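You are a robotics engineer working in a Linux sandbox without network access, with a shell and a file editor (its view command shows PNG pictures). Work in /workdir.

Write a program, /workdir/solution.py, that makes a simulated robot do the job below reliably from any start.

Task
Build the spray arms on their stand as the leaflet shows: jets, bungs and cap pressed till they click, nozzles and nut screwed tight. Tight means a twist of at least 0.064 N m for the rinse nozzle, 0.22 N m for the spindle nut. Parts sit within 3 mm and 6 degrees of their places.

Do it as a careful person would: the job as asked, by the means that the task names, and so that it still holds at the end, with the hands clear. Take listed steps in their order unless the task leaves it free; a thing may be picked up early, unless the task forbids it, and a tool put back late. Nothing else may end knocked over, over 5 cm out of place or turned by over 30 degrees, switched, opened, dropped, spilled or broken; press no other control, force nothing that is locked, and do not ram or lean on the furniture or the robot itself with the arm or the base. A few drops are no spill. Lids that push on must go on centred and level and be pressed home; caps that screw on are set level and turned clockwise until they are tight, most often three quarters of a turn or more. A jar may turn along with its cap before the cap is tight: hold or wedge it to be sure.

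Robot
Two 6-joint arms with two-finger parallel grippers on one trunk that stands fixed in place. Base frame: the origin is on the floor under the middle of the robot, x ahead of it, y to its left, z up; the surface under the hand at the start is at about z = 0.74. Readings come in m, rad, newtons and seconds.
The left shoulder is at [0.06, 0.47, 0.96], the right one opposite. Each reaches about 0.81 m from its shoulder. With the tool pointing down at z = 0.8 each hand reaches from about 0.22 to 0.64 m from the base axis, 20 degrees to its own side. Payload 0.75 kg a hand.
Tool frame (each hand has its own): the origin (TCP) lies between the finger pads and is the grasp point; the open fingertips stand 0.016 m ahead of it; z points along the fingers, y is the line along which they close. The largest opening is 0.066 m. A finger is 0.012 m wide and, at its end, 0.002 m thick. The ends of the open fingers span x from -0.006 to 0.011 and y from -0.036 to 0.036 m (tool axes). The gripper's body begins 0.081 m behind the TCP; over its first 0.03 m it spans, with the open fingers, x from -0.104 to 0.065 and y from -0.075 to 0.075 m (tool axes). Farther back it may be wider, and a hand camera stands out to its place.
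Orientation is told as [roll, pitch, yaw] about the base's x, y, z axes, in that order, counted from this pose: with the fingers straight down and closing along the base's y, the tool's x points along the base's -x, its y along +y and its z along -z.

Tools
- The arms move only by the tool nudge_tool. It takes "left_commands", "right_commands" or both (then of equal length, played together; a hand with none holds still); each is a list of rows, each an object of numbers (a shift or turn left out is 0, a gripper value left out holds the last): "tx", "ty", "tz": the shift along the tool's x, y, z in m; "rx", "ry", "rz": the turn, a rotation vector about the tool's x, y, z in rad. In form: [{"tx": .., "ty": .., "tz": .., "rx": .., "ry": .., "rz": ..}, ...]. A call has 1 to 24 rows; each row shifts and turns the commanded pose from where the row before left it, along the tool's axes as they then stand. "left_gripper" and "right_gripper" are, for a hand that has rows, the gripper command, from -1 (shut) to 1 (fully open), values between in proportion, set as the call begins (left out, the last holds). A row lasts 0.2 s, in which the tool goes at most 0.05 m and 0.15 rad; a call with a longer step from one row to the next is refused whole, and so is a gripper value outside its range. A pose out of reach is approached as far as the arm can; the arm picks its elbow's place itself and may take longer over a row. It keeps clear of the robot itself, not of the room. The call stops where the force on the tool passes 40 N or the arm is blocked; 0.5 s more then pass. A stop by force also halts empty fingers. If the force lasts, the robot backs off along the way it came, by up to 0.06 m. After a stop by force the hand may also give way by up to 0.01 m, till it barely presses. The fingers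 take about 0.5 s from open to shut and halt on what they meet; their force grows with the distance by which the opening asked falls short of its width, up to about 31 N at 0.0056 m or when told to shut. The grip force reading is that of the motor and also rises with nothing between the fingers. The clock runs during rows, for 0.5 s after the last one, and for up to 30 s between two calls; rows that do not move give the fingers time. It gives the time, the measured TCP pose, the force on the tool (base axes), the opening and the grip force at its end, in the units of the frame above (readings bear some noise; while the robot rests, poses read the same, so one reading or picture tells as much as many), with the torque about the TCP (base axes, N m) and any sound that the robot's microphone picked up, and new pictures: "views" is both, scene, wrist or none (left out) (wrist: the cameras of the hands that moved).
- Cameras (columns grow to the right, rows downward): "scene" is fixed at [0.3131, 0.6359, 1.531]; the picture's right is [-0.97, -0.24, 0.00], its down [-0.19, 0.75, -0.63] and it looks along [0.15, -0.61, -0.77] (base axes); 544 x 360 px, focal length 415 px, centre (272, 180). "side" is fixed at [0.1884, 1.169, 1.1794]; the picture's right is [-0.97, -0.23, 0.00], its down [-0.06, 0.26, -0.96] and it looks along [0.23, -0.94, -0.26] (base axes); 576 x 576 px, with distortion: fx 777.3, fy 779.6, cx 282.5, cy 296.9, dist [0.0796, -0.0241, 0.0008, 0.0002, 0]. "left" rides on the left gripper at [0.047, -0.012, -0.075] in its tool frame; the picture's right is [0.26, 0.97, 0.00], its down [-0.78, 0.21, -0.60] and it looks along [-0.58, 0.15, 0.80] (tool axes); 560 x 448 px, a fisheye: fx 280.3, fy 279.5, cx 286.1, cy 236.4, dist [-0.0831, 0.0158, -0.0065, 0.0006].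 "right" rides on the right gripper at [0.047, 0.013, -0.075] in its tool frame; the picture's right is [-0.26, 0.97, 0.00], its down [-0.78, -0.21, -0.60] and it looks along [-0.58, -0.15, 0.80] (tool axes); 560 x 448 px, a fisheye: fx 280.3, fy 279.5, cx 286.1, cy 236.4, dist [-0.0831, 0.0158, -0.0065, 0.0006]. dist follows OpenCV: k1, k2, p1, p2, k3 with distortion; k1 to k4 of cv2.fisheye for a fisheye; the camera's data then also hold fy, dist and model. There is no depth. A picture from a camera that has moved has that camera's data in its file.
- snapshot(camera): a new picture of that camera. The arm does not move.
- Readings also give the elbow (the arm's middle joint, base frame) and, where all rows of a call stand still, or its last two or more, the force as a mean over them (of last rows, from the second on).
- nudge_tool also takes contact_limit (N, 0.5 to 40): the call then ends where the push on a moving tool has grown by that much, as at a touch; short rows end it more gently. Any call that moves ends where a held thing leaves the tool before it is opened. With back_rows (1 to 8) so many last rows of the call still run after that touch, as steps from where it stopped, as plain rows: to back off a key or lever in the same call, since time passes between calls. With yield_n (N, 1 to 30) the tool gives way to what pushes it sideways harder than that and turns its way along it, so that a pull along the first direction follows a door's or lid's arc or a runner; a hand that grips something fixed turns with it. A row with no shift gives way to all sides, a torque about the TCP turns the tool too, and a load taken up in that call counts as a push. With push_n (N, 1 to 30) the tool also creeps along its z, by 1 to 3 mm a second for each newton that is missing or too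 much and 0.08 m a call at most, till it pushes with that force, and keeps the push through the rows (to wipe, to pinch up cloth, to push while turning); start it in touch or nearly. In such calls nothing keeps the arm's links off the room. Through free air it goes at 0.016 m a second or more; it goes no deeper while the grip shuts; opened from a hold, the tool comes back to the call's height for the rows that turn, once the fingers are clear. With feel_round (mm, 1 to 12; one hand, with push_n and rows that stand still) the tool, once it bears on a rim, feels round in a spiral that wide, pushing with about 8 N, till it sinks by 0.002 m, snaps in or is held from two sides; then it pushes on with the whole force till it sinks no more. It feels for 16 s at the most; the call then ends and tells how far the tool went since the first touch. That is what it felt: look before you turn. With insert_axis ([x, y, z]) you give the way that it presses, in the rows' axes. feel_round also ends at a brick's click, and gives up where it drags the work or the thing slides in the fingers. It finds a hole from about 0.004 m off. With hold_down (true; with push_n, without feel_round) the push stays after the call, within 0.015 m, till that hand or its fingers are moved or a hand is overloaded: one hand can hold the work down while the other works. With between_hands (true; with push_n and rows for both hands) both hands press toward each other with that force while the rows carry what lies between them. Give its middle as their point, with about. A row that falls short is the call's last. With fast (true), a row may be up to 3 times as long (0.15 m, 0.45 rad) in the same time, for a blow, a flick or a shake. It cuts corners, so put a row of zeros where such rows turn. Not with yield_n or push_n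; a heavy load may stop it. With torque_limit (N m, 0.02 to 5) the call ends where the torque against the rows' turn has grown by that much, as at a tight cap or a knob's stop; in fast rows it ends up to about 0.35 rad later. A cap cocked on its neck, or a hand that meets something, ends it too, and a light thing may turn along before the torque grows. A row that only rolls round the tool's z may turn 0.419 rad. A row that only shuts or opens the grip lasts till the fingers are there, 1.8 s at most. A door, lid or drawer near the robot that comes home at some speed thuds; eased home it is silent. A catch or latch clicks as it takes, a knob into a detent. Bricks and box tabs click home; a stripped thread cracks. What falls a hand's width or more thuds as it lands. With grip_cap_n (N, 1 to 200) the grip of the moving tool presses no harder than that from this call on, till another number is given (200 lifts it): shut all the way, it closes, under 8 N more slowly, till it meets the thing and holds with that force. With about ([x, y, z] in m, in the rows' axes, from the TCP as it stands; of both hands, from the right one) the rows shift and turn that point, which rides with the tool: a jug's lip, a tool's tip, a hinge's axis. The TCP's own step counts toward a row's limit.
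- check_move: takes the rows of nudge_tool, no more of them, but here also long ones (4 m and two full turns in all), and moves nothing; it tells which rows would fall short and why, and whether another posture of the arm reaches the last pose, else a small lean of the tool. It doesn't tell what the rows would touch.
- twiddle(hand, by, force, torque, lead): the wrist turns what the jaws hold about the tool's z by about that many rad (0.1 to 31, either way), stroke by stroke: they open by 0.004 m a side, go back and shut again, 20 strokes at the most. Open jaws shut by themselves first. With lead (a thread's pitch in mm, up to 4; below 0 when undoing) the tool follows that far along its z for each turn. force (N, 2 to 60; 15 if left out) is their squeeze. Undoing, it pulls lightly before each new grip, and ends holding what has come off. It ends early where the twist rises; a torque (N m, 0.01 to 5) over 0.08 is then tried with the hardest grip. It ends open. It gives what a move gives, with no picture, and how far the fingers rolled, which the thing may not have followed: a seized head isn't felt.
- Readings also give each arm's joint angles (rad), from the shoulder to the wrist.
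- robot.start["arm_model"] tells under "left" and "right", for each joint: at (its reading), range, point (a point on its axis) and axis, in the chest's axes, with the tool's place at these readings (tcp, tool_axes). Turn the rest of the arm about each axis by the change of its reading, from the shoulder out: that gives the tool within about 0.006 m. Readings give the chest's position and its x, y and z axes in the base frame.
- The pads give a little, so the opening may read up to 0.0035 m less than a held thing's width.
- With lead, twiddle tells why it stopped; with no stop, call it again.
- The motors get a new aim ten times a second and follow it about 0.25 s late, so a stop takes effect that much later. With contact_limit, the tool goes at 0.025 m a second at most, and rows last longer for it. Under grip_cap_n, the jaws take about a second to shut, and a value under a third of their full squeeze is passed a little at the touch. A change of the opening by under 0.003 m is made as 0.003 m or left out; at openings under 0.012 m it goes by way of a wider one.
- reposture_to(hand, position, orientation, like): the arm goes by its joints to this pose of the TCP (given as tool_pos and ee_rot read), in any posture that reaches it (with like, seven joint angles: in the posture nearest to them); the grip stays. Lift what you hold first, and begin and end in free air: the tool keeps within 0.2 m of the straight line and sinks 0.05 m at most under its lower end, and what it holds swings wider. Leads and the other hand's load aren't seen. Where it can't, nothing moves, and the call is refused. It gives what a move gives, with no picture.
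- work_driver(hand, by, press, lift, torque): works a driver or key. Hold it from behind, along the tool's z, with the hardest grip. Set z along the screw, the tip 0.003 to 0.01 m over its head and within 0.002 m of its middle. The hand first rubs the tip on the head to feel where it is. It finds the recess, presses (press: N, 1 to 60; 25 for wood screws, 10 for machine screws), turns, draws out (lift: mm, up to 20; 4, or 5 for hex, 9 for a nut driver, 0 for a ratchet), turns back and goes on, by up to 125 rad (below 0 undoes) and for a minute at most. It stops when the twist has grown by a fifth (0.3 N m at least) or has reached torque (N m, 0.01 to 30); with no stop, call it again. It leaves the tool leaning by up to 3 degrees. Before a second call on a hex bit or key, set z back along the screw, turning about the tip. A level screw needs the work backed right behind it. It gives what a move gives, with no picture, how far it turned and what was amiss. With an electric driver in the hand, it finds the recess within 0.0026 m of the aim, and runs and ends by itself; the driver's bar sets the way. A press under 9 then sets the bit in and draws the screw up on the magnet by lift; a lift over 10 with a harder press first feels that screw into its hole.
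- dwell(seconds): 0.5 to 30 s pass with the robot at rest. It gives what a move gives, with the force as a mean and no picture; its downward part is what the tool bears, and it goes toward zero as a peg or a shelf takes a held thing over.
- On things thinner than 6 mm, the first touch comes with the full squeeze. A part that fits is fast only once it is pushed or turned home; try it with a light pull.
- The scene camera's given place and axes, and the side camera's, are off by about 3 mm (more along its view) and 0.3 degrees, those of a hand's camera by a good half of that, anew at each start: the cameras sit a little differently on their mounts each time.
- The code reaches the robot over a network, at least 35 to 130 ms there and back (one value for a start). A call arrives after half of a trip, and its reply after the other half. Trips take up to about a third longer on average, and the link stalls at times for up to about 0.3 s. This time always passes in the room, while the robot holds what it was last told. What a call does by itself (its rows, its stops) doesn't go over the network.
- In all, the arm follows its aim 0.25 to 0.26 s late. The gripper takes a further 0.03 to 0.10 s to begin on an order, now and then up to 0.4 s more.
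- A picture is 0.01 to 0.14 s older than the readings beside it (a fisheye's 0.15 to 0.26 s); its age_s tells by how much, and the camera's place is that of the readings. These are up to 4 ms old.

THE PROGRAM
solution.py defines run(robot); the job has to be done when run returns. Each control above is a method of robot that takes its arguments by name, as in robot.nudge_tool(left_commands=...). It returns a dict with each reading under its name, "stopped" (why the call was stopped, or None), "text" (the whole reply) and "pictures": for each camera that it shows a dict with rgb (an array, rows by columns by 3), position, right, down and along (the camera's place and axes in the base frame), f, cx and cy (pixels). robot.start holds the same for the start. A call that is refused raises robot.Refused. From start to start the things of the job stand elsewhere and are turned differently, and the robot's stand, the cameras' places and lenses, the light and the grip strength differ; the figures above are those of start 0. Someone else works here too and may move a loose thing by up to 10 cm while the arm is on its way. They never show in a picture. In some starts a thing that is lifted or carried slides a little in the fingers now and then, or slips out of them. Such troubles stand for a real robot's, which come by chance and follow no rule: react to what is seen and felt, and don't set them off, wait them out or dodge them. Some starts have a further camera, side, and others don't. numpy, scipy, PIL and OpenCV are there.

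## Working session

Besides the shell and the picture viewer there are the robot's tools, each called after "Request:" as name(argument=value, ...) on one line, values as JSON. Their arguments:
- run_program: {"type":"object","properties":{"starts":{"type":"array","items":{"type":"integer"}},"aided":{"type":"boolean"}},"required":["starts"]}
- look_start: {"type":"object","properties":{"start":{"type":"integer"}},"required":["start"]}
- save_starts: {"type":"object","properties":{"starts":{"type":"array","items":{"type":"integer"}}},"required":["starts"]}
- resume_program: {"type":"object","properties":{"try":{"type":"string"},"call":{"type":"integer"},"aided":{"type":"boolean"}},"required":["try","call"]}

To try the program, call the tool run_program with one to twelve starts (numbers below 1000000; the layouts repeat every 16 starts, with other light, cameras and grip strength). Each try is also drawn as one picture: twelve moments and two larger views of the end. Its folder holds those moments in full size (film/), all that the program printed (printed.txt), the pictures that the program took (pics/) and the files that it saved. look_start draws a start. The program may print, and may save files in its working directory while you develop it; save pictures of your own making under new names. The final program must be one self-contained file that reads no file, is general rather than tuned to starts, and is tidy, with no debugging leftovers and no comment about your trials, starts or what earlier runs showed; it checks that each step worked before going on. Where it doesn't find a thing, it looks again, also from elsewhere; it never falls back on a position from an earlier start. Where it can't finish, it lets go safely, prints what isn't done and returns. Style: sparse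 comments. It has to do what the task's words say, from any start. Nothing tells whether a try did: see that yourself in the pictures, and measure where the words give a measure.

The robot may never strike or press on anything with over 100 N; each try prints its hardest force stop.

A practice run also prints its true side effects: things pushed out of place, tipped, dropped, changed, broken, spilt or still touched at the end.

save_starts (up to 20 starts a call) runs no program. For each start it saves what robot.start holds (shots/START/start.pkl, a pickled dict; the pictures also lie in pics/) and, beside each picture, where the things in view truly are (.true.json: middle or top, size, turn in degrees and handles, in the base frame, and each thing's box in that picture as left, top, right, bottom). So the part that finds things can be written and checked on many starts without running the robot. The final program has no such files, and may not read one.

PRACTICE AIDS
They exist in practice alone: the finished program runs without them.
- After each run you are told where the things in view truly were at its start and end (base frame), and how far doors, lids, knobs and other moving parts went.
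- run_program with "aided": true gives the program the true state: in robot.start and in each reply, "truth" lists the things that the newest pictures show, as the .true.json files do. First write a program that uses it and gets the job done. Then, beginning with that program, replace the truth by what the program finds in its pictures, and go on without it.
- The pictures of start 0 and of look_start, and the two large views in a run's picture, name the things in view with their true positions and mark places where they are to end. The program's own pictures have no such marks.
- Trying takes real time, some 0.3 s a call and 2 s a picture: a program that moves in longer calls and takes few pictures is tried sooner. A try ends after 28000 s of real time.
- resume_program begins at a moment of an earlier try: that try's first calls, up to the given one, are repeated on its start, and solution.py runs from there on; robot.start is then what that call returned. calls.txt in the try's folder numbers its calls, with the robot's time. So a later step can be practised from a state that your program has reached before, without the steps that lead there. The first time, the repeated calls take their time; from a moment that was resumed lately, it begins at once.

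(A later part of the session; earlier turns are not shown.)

```bash
cd /workdir && cat src/i_world.py src/j_plan.py
```

```text
class Goal:
    """A part's place on the stand: on the spindle, or in a hole of the bar that is its carrier."""

    def __init__(self, kind, z, yaw=0.0, x=0, carrier=None):
        self.kind, self.carrier = kind, carrier
        self.local = flat(x * MM, 0, z * MM, yaw)
        self.entry = kind.stem if carrier else SPINDLE - z * MM
        self.filled, self.done, self.proud, self.wound, self.tries = False, False, 0.0, 0.0, 0


def leaflet():
    wide, narrow = Goal(WIDE, 32), Goal(NARROW, 70, np.pi / 2)
    return [[Goal(RING, 24)], [wide],
            [Goal(JET, 10, x=k * x, carrier=wide) for x in (40, 72, 104) for k in (-1, 1)],
            [Goal(BUNG, 10, x=k * 136, carrier=wide) for k in (-1, 1)],
            [Goal(SPACER, 50)], [narrow],
            [Goal(NOZZLE, 6, x=k * x, carrier=narrow) for x in (58, 118) for k in (-1, 1)],
            [Goal(RING, 84)], [Goal(NUT, 92)], [Goal(CAP, 111)]]


def hand_balls(opening, held=None):
    """Balls (x, y, z, radius in the tool's frame) that enclose the fingers, the gripper's body and what is held."""
    finger = [(x, side * (y + opening / 2 / MM), z, r) for side in (-1, 1) for z, y, r, xs in (
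        (14.6, 1.1, 1.1, (-0.5, 3.4, 7.3)), (10, 2.4, 2.3, (-1.5, 3.3, 8)), (3, 4.4, 3.5, (-3, 2.5, 8)),
        (-6, 7, 5, (-5, 1.5, 8)), (-18, 9, 9, (-7, 0.5, 8)), (-34, 13, 12, (-12, -1, 11)),
        (-52, 13.5, 13, (-17, -1, 15)), (-70, 13.5, 13, (-17, -1, 15))) for x in xs]
    body = [(x, y, -91, 14) for x in np.linspace(-96, 57, 8) for y in np.linspace(-67, 67, 7)]
    balls = np.array(finger + body + [(47, -12, -80, 14), (47, 12, -80, 14), (0, 0, -150, 60), (0, 0, -200, 60)]) * MM
    if held:
        kind = held.kind
        xs = np.linspace(-0.5, 0.5, 15 if kind.length else 1) * kind.length
        centres = apply(held.T, np.outer(xs, EX) + EZ * kind.height / 2)
        balls = np.vstack([balls, np.c_[centres, 0.55 * max(kind.width, kind.height) + 0.1 * np.abs(xs)]])
    return balls


class World:
    """What is known of the table and the things on it."""

    CELL = 4 * MM
    XS, YS = np.arange(0.1, 0.95, CELL), np.arange(-0.75, 0.75, CELL)

    def __init__(self):
        self.stand, self.trays, self.loose, self.phantoms, self.mishaps = None, [], [], [], []
        self.steps = leaflet()
        self.goals = [goal for step in self.steps for goal in step]
        self.inland = self.leeway = np.ones((len(self.XS), len(self.YS)), np.float32)

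    def pose(self, goal):
        return (self.pose(goal.carrier) if goal.carrier else self.stand.T) @ goal.local

    def seated(self, goal):
        return Thing(goal.kind, raised(self.pose(goal), goal.proud))

    def columns(self, without=None):
        things = [self.stand] + self.trays + [self.seated(g) for g in self.goals if g.filled] + self.loose
        return np.vstack([np.zeros((0, 7))] + [t.columns() for t in things if t and t is not without])

    def floor(self, P, kind=None):
        """The height of the table, tray or plate, or of a ring's peg."""
        columns = np.vstack([thing.columns() for thing in [self.stand] + self.trays])
        broad = (columns[:, 4] > 50 * MM) | ((columns[:, 5] == 13 * MM) & (kind is RING))
        return np.where(beside(columns[broad], P) < 0, columns[broad, 6], TABLE).max(-1)

    def lookup(self, chart, P):
        i, j = (np.clip(np.round((P[..., k] - v[0]) / self.CELL), 0, len(v) - 1).astype(int)
                for k, v in enumerate((self.XS, self.YS)))
        return chart[i, j]

    def map_table(self, eyes):
        """Charts how far each spot lies from the end of the bare table, and from what stands on its far side."""
        P = sheet(self.XS, self.YS, TABLE)
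        (wood,), seen = chart(eyes, P, ["wood"])
        ours = beside(np.vstack([t.columns()[:1] for t in [self.stand] + self.trays]), P).min(-1) < 8 * MM
        other = ndimage.binary_opening(np.pad(((wood < 0.55) | (seen < 0.003)) & ~ours, 6, "edge"), np.ones((11, 11)))
        other = other[6:-6, 6:-6]
        tall = other & (P[..., 0] > 0.58) & (np.abs(P[..., 1]) < 0.4) | (P[..., 0] > 0.9)
        self.inland, self.leeway = ((ndimage.distance_transform_edt(~m) - ndimage.distance_transform_edt(m)) * self.CELL
                                    for m in (other, tall))

    def clearance(self, T, balls, without=None):
        """The least gap between the balls, at each of the tool poses, and anything else."""
        C = (balls[:, :3] @ T[:, :3, :3].transpose(0, 2, 1) + T[:, None, :3, 3] + EZ * 2 * MM).astype(np.float32)
        radius, height = np.broadcast_to(np.float32(balls[:, 3]), C.shape[:2]), C[..., 2] - TABLE
        trunk = np.minimum(outside(C[..., 0] - 0.19, C[..., 2] - 0.875), C[..., 0] - 0.157)
        gaps = np.minimum(np.minimum(height, trunk), self.lookup(self.leeway, C) + 0.3 * height + 10 * MM) - radius
        columns = self.columns(without)
        for column in columns[beside(columns, T[:, :3, 3]).min(0, initial=1) < 0.25]:
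            near = C[..., 2] - radius < column[6] + 25 * MM
            P = C[near]
            gaps[near] = np.minimum(gaps[near], outside(beside(column[None], P)[:, 0], P[:, 2] - column[6]) - radius[near])
        return gaps.min(1)

    def dislike(self, T):
        """How much each of the tool poses resembles those in which something went wrong."""
        return sum((norm(T[:, :2, 3] - bad[:2, 3], axis=1) < 0.02) * np.exp(8 * ((T * bad)[:, :3, :3].sum((1, 2)) - 3))
                   for bad in self.mishaps[-6:])

    def shade(self, eye):
        """Masks the fingers, and all that stands higher than a loose part."""
        solids = eye.arm.fingers(eye.opening)
        for x, y, yaw, a, b, r, top in self.columns():
            if top > TABLE + 33 * MM:
                corners = np.stack(grid((-a - r, a + r), (-b - r, b + r), (TABLE + 25 * MM, top)), 1)
                C = apply(inv(eye.T) @ flat(x, y, 0, yaw), corners)
                solids += [C] * int(C[:, 2].min() > 5 * MM)
        eye.mask(solids)

    def fit_stand(self, eye, T, shift, sway=1.0, covers=(), without=None):
        """Fits the stand, with what is built on it, near the pose T. It may be off by shift, the camera by sway.

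        The fit's frames are the poses of the stand and the bars as the arm finds them in its present posture.
        """
        filled = [g for g in self.goals if g.filled and g is not without]
        bars = [g for g in filled if g.kind.length]
        shapes = [kind.shape.with_parts((g.kind.shape, g.local[:3, 3] + EZ * g.proud) for g in filled
                                        if g.carrier is carrier and g not in bars)
                  for carrier, kind in [(None, STAND)] + [(g, g.kind) for g in bars]]

        def pose(x, k):
            S = inv(moved(eye.T, x[:6])) @ T @ flat(x[6], x[7], 0, x[8])
            return S @ bars[k - 1].local @ flat(*x[5 + 4 * k:9 + 4 * k]) if k else S

        def others(x, k):
            return [(shape, pose(x, i)) for i, shape in enumerate(shapes) if i != k]

        sights = [Sight(eye, shape, lambda x, k=k: pose(x, k), lambda x, k=k: others(x, k) + list(covers))
                  for k, shape in enumerate(shapes)]
        spread = [2 * MM * sway] * 3 + [0.008 * sway] * 3 + [shift, shift, 6 * shift]
        fit = Fit(sights, spread + [0.5 * MM, 0.5 * MM, 1.2 * MM, 0.012] * len(bars)).search().refine()
        fit.T = T @ flat(fit.x[6], fit.x[7], 0, fit.x[8])
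        fit.frames = {carrier: eye.T @ pose(fit.x, k) for k, carrier in enumerate([None] + bars)}
        fit.covers = others(fit.x, None)
        return fit

    def find_stand(self, eye, sway=1.0):
        """Its pose anywhere in the picture, turned the way nearest to how it last stood."""
        last = heading(self.stand.T[:3, 0]) if self.stand else 0.0
        fits = [self.fit_stand(eye, flat(*T[:3, 3], last + wrap(heading(T[:3, 0]) + k * np.pi / 2 - last, np.pi)),
                               5 * MM, sway) for T in plate_places([eye], STAND, 3) for k in (0, 1)]
        fit = max(fits, key=lambda fit: fit.share * (fit.count > 100))
        return Thing(STAND, fit.T) if fit.share > 0.62 and fit.count > 100 else None

    def find_trays(self, eyes):
        def collars(views, kind, T):
            fit = fit_in(views, kind, T, (MM, MM, MM, 0.002, 0.002, 0.005), 600)
            return np.concatenate([s.hit[s.weight == 0.6] for s in fit.sights] + [[0]]).mean(), kind, fit.T

        found = []
        for T in plate_places(eyes, TRAY, 5):
            views = best_views(eyes, T[:3, 3], 3)
            rim = fit_in(views, TRAY, T, (4 * MM, 4 * MM, 2 * MM, 0.005, 0.005, 0.03))
            if rim.share > 0.72 and rim.count > 130 and all(norm(rim.T[:3, 3] - f[0][2][:3, 3]) > 0.15 for f in found):
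                found.append([max((collars(views, kind, rim.T @ frame(R=spin(2, a))) for a in (0, np.pi)),
                                  key=lambda c: c[0]) for kind in TRAYS])
            if len(found) == 2:
                break
        best = max(([f[k] for f, k in zip(found, order)] for order in ((0, 1), (1, 0))), key=lambda c: sum(t[0] for t in c))
        if len(best) >= len(self.trays):
            self.trays = [Thing(kind, flat(*T[:2, 3], TABLE, heading(T[:3, 0]))) for _, kind, T in best]

    def find_bar(self, eyes, kind):
        fits = [fit_in(best_views(eyes, T[:3, 3], 3), kind, raised(T, self.floor(T[:3, 3]) - TABLE),
                       (4 * MM, 4 * MM, 2 * MM, 0.02, 0.02, 0.03)) for T in plate_places(eyes, kind, 3)]
        fit = max(fits, key=lambda fit: fit.share * (fit.count > 150))
        return [Thing(kind, fit.T)] if fit.share > 0.75 and fit.count > 150 else []

    def find_round(self, eyes, kind, P, like, count):
        """Up to so many more parts of the kind on the sheet P; the doubtful ones come last."""
        allowed, found = self.lookup(self.inland, P) > 5 * MM, []
        for column in self.columns():
            if column[6] > TABLE + 17.5 * MM:
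                allowed &= beside(column[None], np.float32(P))[..., 0] > 2 * MM
        charts = [lambda z=z: circle_scores(eyes, P + EZ * z * MM, kind) for z in {SPACER: [7], RING: [5, -5]}.get(kind, [])]
        for score in (make() for make in charts + [lambda: blob_scores(like, kind.width / 2 / (P[1, 0, 0] - P[0, 0, 0]))]):
            for p in peaks(score * allowed, 7, count + 4):
                sure = [part for _, part in found if part.trust]
                views = best_views(eyes, P[p], 3)
                if len(sure) == count:
                    return sure
                if score[p] < 0.15 or not views or any(
                        norm((P[p] - t.middle)[:2]) < 0.45 * t.kind.width for t in sure + self.mistakes(kind)):
                    continue
                fit = identify(views, kind, P[p], self.floor(P[p], kind))
                part = Thing(kind, fit.T, int(credible(fit, kind))).rested()
                rivals = [t for _, t in found] + [t for t in self.loose if t.kind is kind]
                if credible(fit, kind, 0.15) and all(norm(part.middle - t.middle) > 0.7 * kind.width for t in rivals):
                    found.append((fit.score + part.trust, part))
        return [part for _, part in sorted(found, key=lambda f: -f[0])][:count]

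    def mistakes(self, kind):
        return [thing for thing in self.phantoms if thing.kind is kind]

    def wanted(self, kind):
        return sum(g.kind is kind and not g.filled for g in self.goals)

    def find_parts(self, eyes):
        """Lists the loose parts anew."""
        self.loose = []
        for eye in eyes:
            self.shade(eye)
        for kind in (WIDE, NARROW):
            self.loose += self.find_bar(eyes, kind) if self.wanted(kind) else []
        P = sheet(np.arange(0.2, 0.8, 1.5 * MM), np.arange(-0.62, 0.56, 1.5 * MM), TABLE + 14 * MM)
        kinds = [kind for kind in (JET, NOZZLE, CAP, NUT, BUNG, RING, SPACER) if self.wanted(kind)]
        for kind, like in zip(kinds, chart(eyes, P, [kind.colour for kind in kinds])[0]):
            self.loose += self.find_round(eyes, kind, P, like, self.wanted(kind))

    def find_again(self, eyes, part):
        """Replaces a loose part by what the pictures show at or near its place."""
        kind, (x, y, _) = part.kind, part.middle
        self.loose.remove(part)
        for eye in eyes:
            self.shade(eye)
        if kind.length:
            found = self.find_bar(eyes, kind)
        else:
            fit = identify(eyes, kind, part.middle, self.floor(part.middle, kind), part.T[:3, 2])
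            found = [Thing(kind, fit.T).rested()]
            if not credible(fit, kind, 0.08) or any(norm(found[0].middle - t.middle) < 0.7 * kind.width for t in self.loose):
                steps = np.arange(-0.13, 0.13, 1.5 * MM)
                P = sheet(x + steps, y + steps, TABLE + 14 * MM)
                found = [t for t in self.find_round(eyes, kind, P, chart(eyes, P, [kind.colour])[0][0], 1) if t.trust]
        self.loose += [Thing(kind, t.T, 2) for t in found]
        self.phantoms += [] if found else [part]


def credible(fit, kind, mercy=0.0):
    return fit.count > 25 and fit.share > 0.68 - mercy and fit.cover > (-0.4 if kind is SPACER else 0.15) - 2 * mercy
PAD = np.array([3.4, 0, 12.2]) * MM
OPEN, PLAY, HOVER = 66 * MM, 8 * MM, 35 * MM
YAWS, TILTS = np.arange(-180, 180, 10) * DEG, np.arange(-60, 61, 5) * DEG
PITCHES = 72
REGRIP, PECKS, CROSS = 3.0, 4, 0.3


def ease(world, arm, T, opening, without=None, lift=HOVER):
    """What speaks against each of the tool poses: its lean, and a lack of room or of reach."""
    q = arm.joints(T)
    slack = np.minimum(arm.chain.slack(q), arm.chain.slack(arm.joints(raised(T, lift))))
    cost, able = np.full(len(T), np.inf), slack > 0.04
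    room = world.clearance(T[able], hand_balls(opening), without) / (1.5 * MM)
    cost[able] = (np.where(room > -1, 3 * np.exp(-np.maximum(room, -1)), np.inf) + 0.03 / slack[able]
                  + 2 * np.arccos(np.clip(-T[able, 2, 2], -1, 1)) ** 2 + 0.02 * q[able, 5] ** 2 + 1.5 * world.dislike(T[able]))
    return cost


def way_to(world, arm, goal, balls):
    """Joint positions that lead up, across and down to the pose, no higher than is needed."""
    ways = []
    for level in np.arange(min(arm.pose[2, 3], goal[2, 3]), 1.06, 0.02):
        up, over = (raised(T, max(level - T[2, 3], 0)) for T in (arm.pose, goal))
        rise = arm.line(up, 0.035) if level > arm.pose[2, 3] + MM else []
        across = arm.arc(over, start=(rise or [arm.q])[-1])
        poses = np.array([arm.pose_at(q) for q in np.linspace((rise or [arm.q])[-1], across[-1], 2 * len(across) + 2)])
        room = world.clearance(poses, balls).min() - 0.6 * MM * len(across)
        ways.append((room, rise + across + (arm.line(goal, 0.025, across[-1]) if level > goal[2, 3] + MM else [])))
        if room > 9 * MM:
            break
    return max(ways, key=lambda way: way[0])[1] if ways else arm.arc(goal)


def outlook(world, arm, point, offset, turned=0.0, tilt=0.1, high=False, held=None):
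    """A free tool pose in which the point lies about at the offset, turned so far from facing away from the shoulder."""
    yaw, lean, scale = grid(np.arange(-3, 3.1, 0.1), np.arange(-0.5, 0.9, 0.05), (1, 1.3, 1.7, 2.3))
    R = attitude(heading(point - arm.chain.shoulder) + turned + yaw, lean)
    T = tool_at(point, R, np.outer(scale, offset))
    able = (arm.chain.slack(arm.joints(T)) > 0.12) & (((T[:, 2, 3] > 0.885) & (T[:, 0, 3] < 0.55)) | (not high))
    T = T[able][np.argsort((yaw ** 2 + 4 * (lean - tilt) ** 2 + 3 * (scale - 1) + 2 * world.dislike(T))[able])]
    for first in range(0, len(T), 200):
        some = T[first:first + 200]
        free = some[world.clearance(some, hand_balls(OPEN, held)) > 12 * MM]
        if len(free):
            return free[0]
    raise Trouble("there is no place to look from")


def grip_of(axis):
    """Numbers the ways of holding a part, by its axis in the tool's frame. The last two hold it by its ends."""
    pitch = np.round(np.arctan2(-axis[..., 0], -axis[..., 2]) * PITCHES / (2 * np.pi)).astype(int) % PITCHES
    return np.where(np.abs(axis[..., 1]) > 0.7, PITCHES + (axis[..., 1] > 0), pitch)


def span(kind, grip):
    return kind.height if grip >= PITCHES else kind.width


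def pad_points(thing, tilt):
    """Where the pads take hold of the thing, with the fingertips clear of what it rests on."""
    point = np.tile(apply(thing.T, EZ * thing.kind.hold), (len(tilt), 1))
    support = thing.bottom + thing.kind.stem * (thing.T[2, 2] > 0.6) + (0.6 if thing.kind is RING else 1.8) * MM
    point[:, 2] = np.maximum(point[:, 2], support + (3.5 * np.cos(tilt) + 5 * np.abs(np.sin(tilt))) * MM)
    return point


def grasps(thing):
    """The tool poses that can hold the thing, and their grips' numbers."""
    if thing.lying:
        yaws = heading(thing.T[:3, 2]) + np.arange(4) * np.pi / 2
    else:
        yaws = heading(thing.T[:3, 0]) + np.arange(2) * np.pi if thing.kind.length else YAWS
    yaw, tilt = grid(yaws, TILTS)
    R = turn_between(thing.level_axis, thing.T[:3, 2]) @ attitude(yaw, tilt)
    grips, point = grip_of(thing.T[:3, 2] @ R), pad_points(thing, tilt)
    point[grips >= PITCHES, :2] = thing.middle[:2]
    return tool_at(point, R, PAD), grips


class Station:
    """A pose in which a part rests, with each arm's best grasp of it there for each grip."""

    def __init__(self, world, arms, thing, lift=HOVER):
        self.thing, (self.tools, grips) = thing, grasps(thing)
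        self.cost, self.choice = np.full((2, PITCHES + 2), np.inf), np.zeros((2, PITCHES + 2), int)
        for k, arm in enumerate(arms):
            cost = np.full(len(grips), np.inf)
            for some in filter(np.any, (grips < PITCHES, grips >= PITCHES)):
                cost[some] = ease(world, arm, self.tools[some], span(thing.kind, grips[some][0]) + PLAY, thing, lift)
            order = np.argsort(-cost)
            self.cost[k, grips[order]], self.choice[k, grips[order]] = cost[order], order
        self.toll, self.way_in = self.cost.copy(), self.choice.copy()
        # a part may be laid down a little aslant
        for shift in (-3, -2, -1, 1, 2, 3) * bool(thing.lying):
            near = np.r_[np.roll(np.arange(PITCHES), shift), PITCHES, PITCHES + 1]
            better = self.cost[:, near] + 0.1 * shift ** 2 < self.toll
            self.toll[better] = self.cost[:, near][better] + 0.1 * shift ** 2
            self.way_in[better] = self.choice[:, near][better]


def legs(starts, ends):
    """The cost of taking a part from each station to each other, and the number of the best arm and grip for that."""
    total = np.array([s.cost.ravel() for s in starts])[:, None] + np.array([s.toll.ravel() for s in ends])
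    return total.min(2), total.argmin(2)


def stopovers(world, arms, kind):
    """Stations on free spots, where a round part can be set down to be taken anew."""
    P = sheet(np.arange(0.24, 0.62, 0.008), np.arange(-0.5, 0.5, 0.008), TABLE).reshape(-1, 3)
    P[:, 2], columns = world.floor(P), world.columns()
    apart = beside(columns, P)
    room = np.where(columns[:, 4] > 50 * MM, np.abs(apart), apart).min(1)
    room = np.minimum(room, world.lookup(world.inland, P) - 20 * MM) - kind.width / 2
    worth = 5 * np.minimum(room, 35 * MM) - 10 * (room < 10 * MM) + 0.04 * (P[:, 2] > TABLE)
    stations = []
    for x, y in ((0.38, 0.38), (0.4, 0.24), (0.3, 0.1), (0.3, -0.1), (0.4, -0.24), (0.38, -0.38)):
        k = (worth - np.hypot(P[:, 0] - x, P[:, 1] - y)).argmax()
        for R, height in postures(kind):
            if R[2, 2] > -0.5 and worth[k] > 0:
                stations.append(Station(world, arms, Thing(kind, frame(P[k] + EZ * height, R) @ inv(kind.middle), 0)))
                stations[-1].toll += 1.5 * (kind.stem > 0 and R[2, 2] > 0.5) + 20 * max(35 * MM - room[k], 0)
    return stations


def next_move(world, arms, parts, goals):
    """The arm, the part's station, the grip, and the goal or else the stopover to which to take it."""
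    kind = goals[0].kind
    starts = [Station(world, arms, part) for part in parts]
    ends = [Station(world, arms, Thing(kind, world.pose(goal)), goal.entry + 12 * MM) for goal in goals]
    cost, how = legs(starts, ends)
    via = np.full(cost.shape, -1)
    if not kind.length and cost[linear_sum_assignment(np.minimum(cost, 99))].max() > REGRIP + 2:
        stops = stopovers(world, arms, kind)
        if stops:
            onward, between, (there, first) = legs(stops, ends)[0], legs(stops, stops)[0], legs(starts, stops)
            for _ in range(2):
                onward = np.minimum(onward, (between[:, :, None] + REGRIP + onward).min(1))
            total = there[:, :, None] + REGRIP + onward
            via = np.where(total.min(1) < cost, total.argmin(1), -1)
            cost, how = np.minimum(cost, total.min(1)), np.where(via < 0, how, np.take_along_axis(first, via, 1))
    pair = min(zip(*linear_sum_assignment(np.minimum(cost, 99))), key=lambda pair: cost[pair])
    if cost[pair] == np.inf:
        return None
    k, grip = divmod(how[pair], PITCHES + 2)
    return arms[k], starts[pair[0]], grip, goals[pair[1]] if via[pair] < 0 else stops[via[pair]]


def next_aim(misses):
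    """The likeliest offset of a hole from where it was seen, given the offsets at which it is not."""
    P = np.stack(grid(*[np.linspace(-3, 3, 25) * MM] * 2), 1)
    cost = (norm(P, axis=1) / (1.8 * MM)) ** 2 + sum(3 * np.exp(-(norm(P - m, axis=1) / (1.5 * MM)) ** 2) for m in misses)
    return P[cost.argmin()]


def best_stroke(world, arms, thing, at_hand):
    """The arm, the tool's tilt, and the first and last heading of the stroke that turns the thing best."""
    options = []
    for arm in arms:
        for tilt in TILTS[np.abs(TILTS) < 0.9]:
            T = tool_at(pad_points(thing, np.array([tilt])), attitude(YAWS, tilt), PAD)
            q = arm.joints(T)
            good = (ease(world, arm, T, thing.kind.width + 1.4 * PLAY) < 2 * tilt ** 2 + 1.3) & (q[:, 4] > 0.4)
            linked = np.tile(good & np.roll(good, -1) & (np.abs(np.roll(q, -1, 0) - q).max(1) < 0.45), 2)
            for run, in ndimage.find_objects(ndimage.label(linked)[0]):
                length = (run.stop - run.start) * 10 * DEG
                low = YAWS[run.start % len(YAWS)]
                options.append(((1 + 3 / length) * (1 + 2 * tilt ** 2) - 0.2 * (arm is at_hand), arm, tilt, low + length, low))
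    if not options:
        raise Trouble(f"no hand can turn the {thing.kind.name}")
    return min(options, key=lambda option: option[0])[1:]


def strain(world, arms, S):
    """How far the tools would have to lean to build on the stand, at each of its poses S."""
    total = 0
    for goal in world.goals:
        kind, T = goal.kind, S @ inv(world.stand.T) @ world.pose(goal)
        parts = [part.middle for part in world.loose if part.kind is kind] or [world.stand.middle]
        offs = [(T[..., :3, 3] - arm.chain.shoulder) * (1, 1, 0) for arm in arms]
        leans = np.maximum(norm(offs, axis=-1) - 0.565, 0) / 0.21
        if kind.length:
            leans = leans / np.maximum(np.abs((unit(np.array(offs)) * T[..., :3, 0]).sum(-1)), 0.25)
        lean = leans[int(np.mean(parts, 0)[1] < 0)]
        total = total + np.minimum(lean ** 2 + 20 * np.maximum(lean - 0.62, 0) ** 2, 1.5 + 3 * leans.min(0) ** 2)
        total = total + 3 * (kind.pitch > 0) * leans.min(0) ** 2 + 2 * ramp(T[..., 0, 3], 0.29, 0.19) ** 2
        total = total + 0.15 * ramp(world.lookup(world.inland, T[..., 3]), 0.01, -0.02)
    return total


def stand_room(world, S):
    """For poses of the stand: the plate's least gap to the things around, and to the loose parts alone."""
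    side = np.linspace(-1, 1, 9)[:-1]
    rim = np.vstack([np.c_[side, np.ones(8), 0 * side] @ spin(2, k * np.pi / 2) for k in range(4)]) * STAND.width / 2
    P = np.float32(rim @ S[..., :3, :3].swapaxes(-1, -2) + S[..., None, :3, 3])
    room = np.minimum(world.lookup(world.inland, P) + 20 * MM, world.lookup(world.leeway, P)).min(-1)
    parts = np.ones(S.shape[:-2])
    for thing in world.trays + world.loose:
        if beside(world.stand.columns()[:1], thing.middle)[0] > 0:
            apart = beside(thing.columns()[:1], P).min((-2, -1))
            room = np.minimum(room, apart)
            parts = parts if thing in world.trays else np.minimum(parts, apart)
    return room, parts


def best_haul(world, arms, first_heading):
    """The arm, and the first and last tool pose of the pull on a cradle that helps most; None if none helps."""
    def worth(S):
        room, parts = stand_room(world, S)
        return room, strain(world, arms, S) + 30 * np.maximum(35 * MM - parts, 0)

    start, options = world.stand.T, []
    room, now = worth(start)
    shifts = np.stack(grid(np.arange(-0.18, 0.07, 0.012), np.arange(-0.12, 0.121, 0.012), [0]), 1)
    for k in range(4):
        handle = along(k * np.pi / 2) * 89.25 * MM + EZ * (55 if k % 2 else 22) * MM
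        yaws, poses = np.full(len(shifts), heading(start[:3, 0])), []
        for share in np.arange(1, 7) / 6:
            # the stand trails its handle
            yaws = yaws + np.cross(spin(2, yaws) @ handle, shifts / 6)[:, 2] / 0.0275
            poses.append(tool_at(apply(start, handle) + shifts * share, spin(2, yaws), handle))
        rooms, costs = worth(np.array(poses))
        free = (rooms.min(0) > min(room - 2 * MM, 8 * MM)) & (rooms[-1] > min(room, 8 * MM))
        free &= np.abs(wrap(yaws - first_heading, np.pi)) < 24 * DEG
        cost = np.where(free, costs[-1] + 2 * norm(shifts, axis=1) + 1.5 * np.abs(yaws - heading(start[:3, 0])), np.inf)
        grasp = tool_at(handle, attitude(*grid((k + np.array([-1, 1])) * np.pi / 2, TILTS[5:-5])), PAD)
        for arm in arms:
            first = ease(world, arm, start @ grasp, 30 * MM)
            last = poses[-1][:, None] @ grasp
            q = arm.joints(last)
            able = (arm.chain.slack(q) > 0.08) & (np.abs(q - arm.joints(start @ grasp)).max(-1) < 1.5)
            total = np.where(able, cost[:, None] + 0.3 * first, np.inf)
            i, j = np.unravel_index(total.argmin(), total.shape)
            options.append((total[i, j], arm, start @ grasp[j], last[i, j]))
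    best = min(options, key=lambda option: option[0])
    return best[1:] if best[0] < now - 0.25 else None
```

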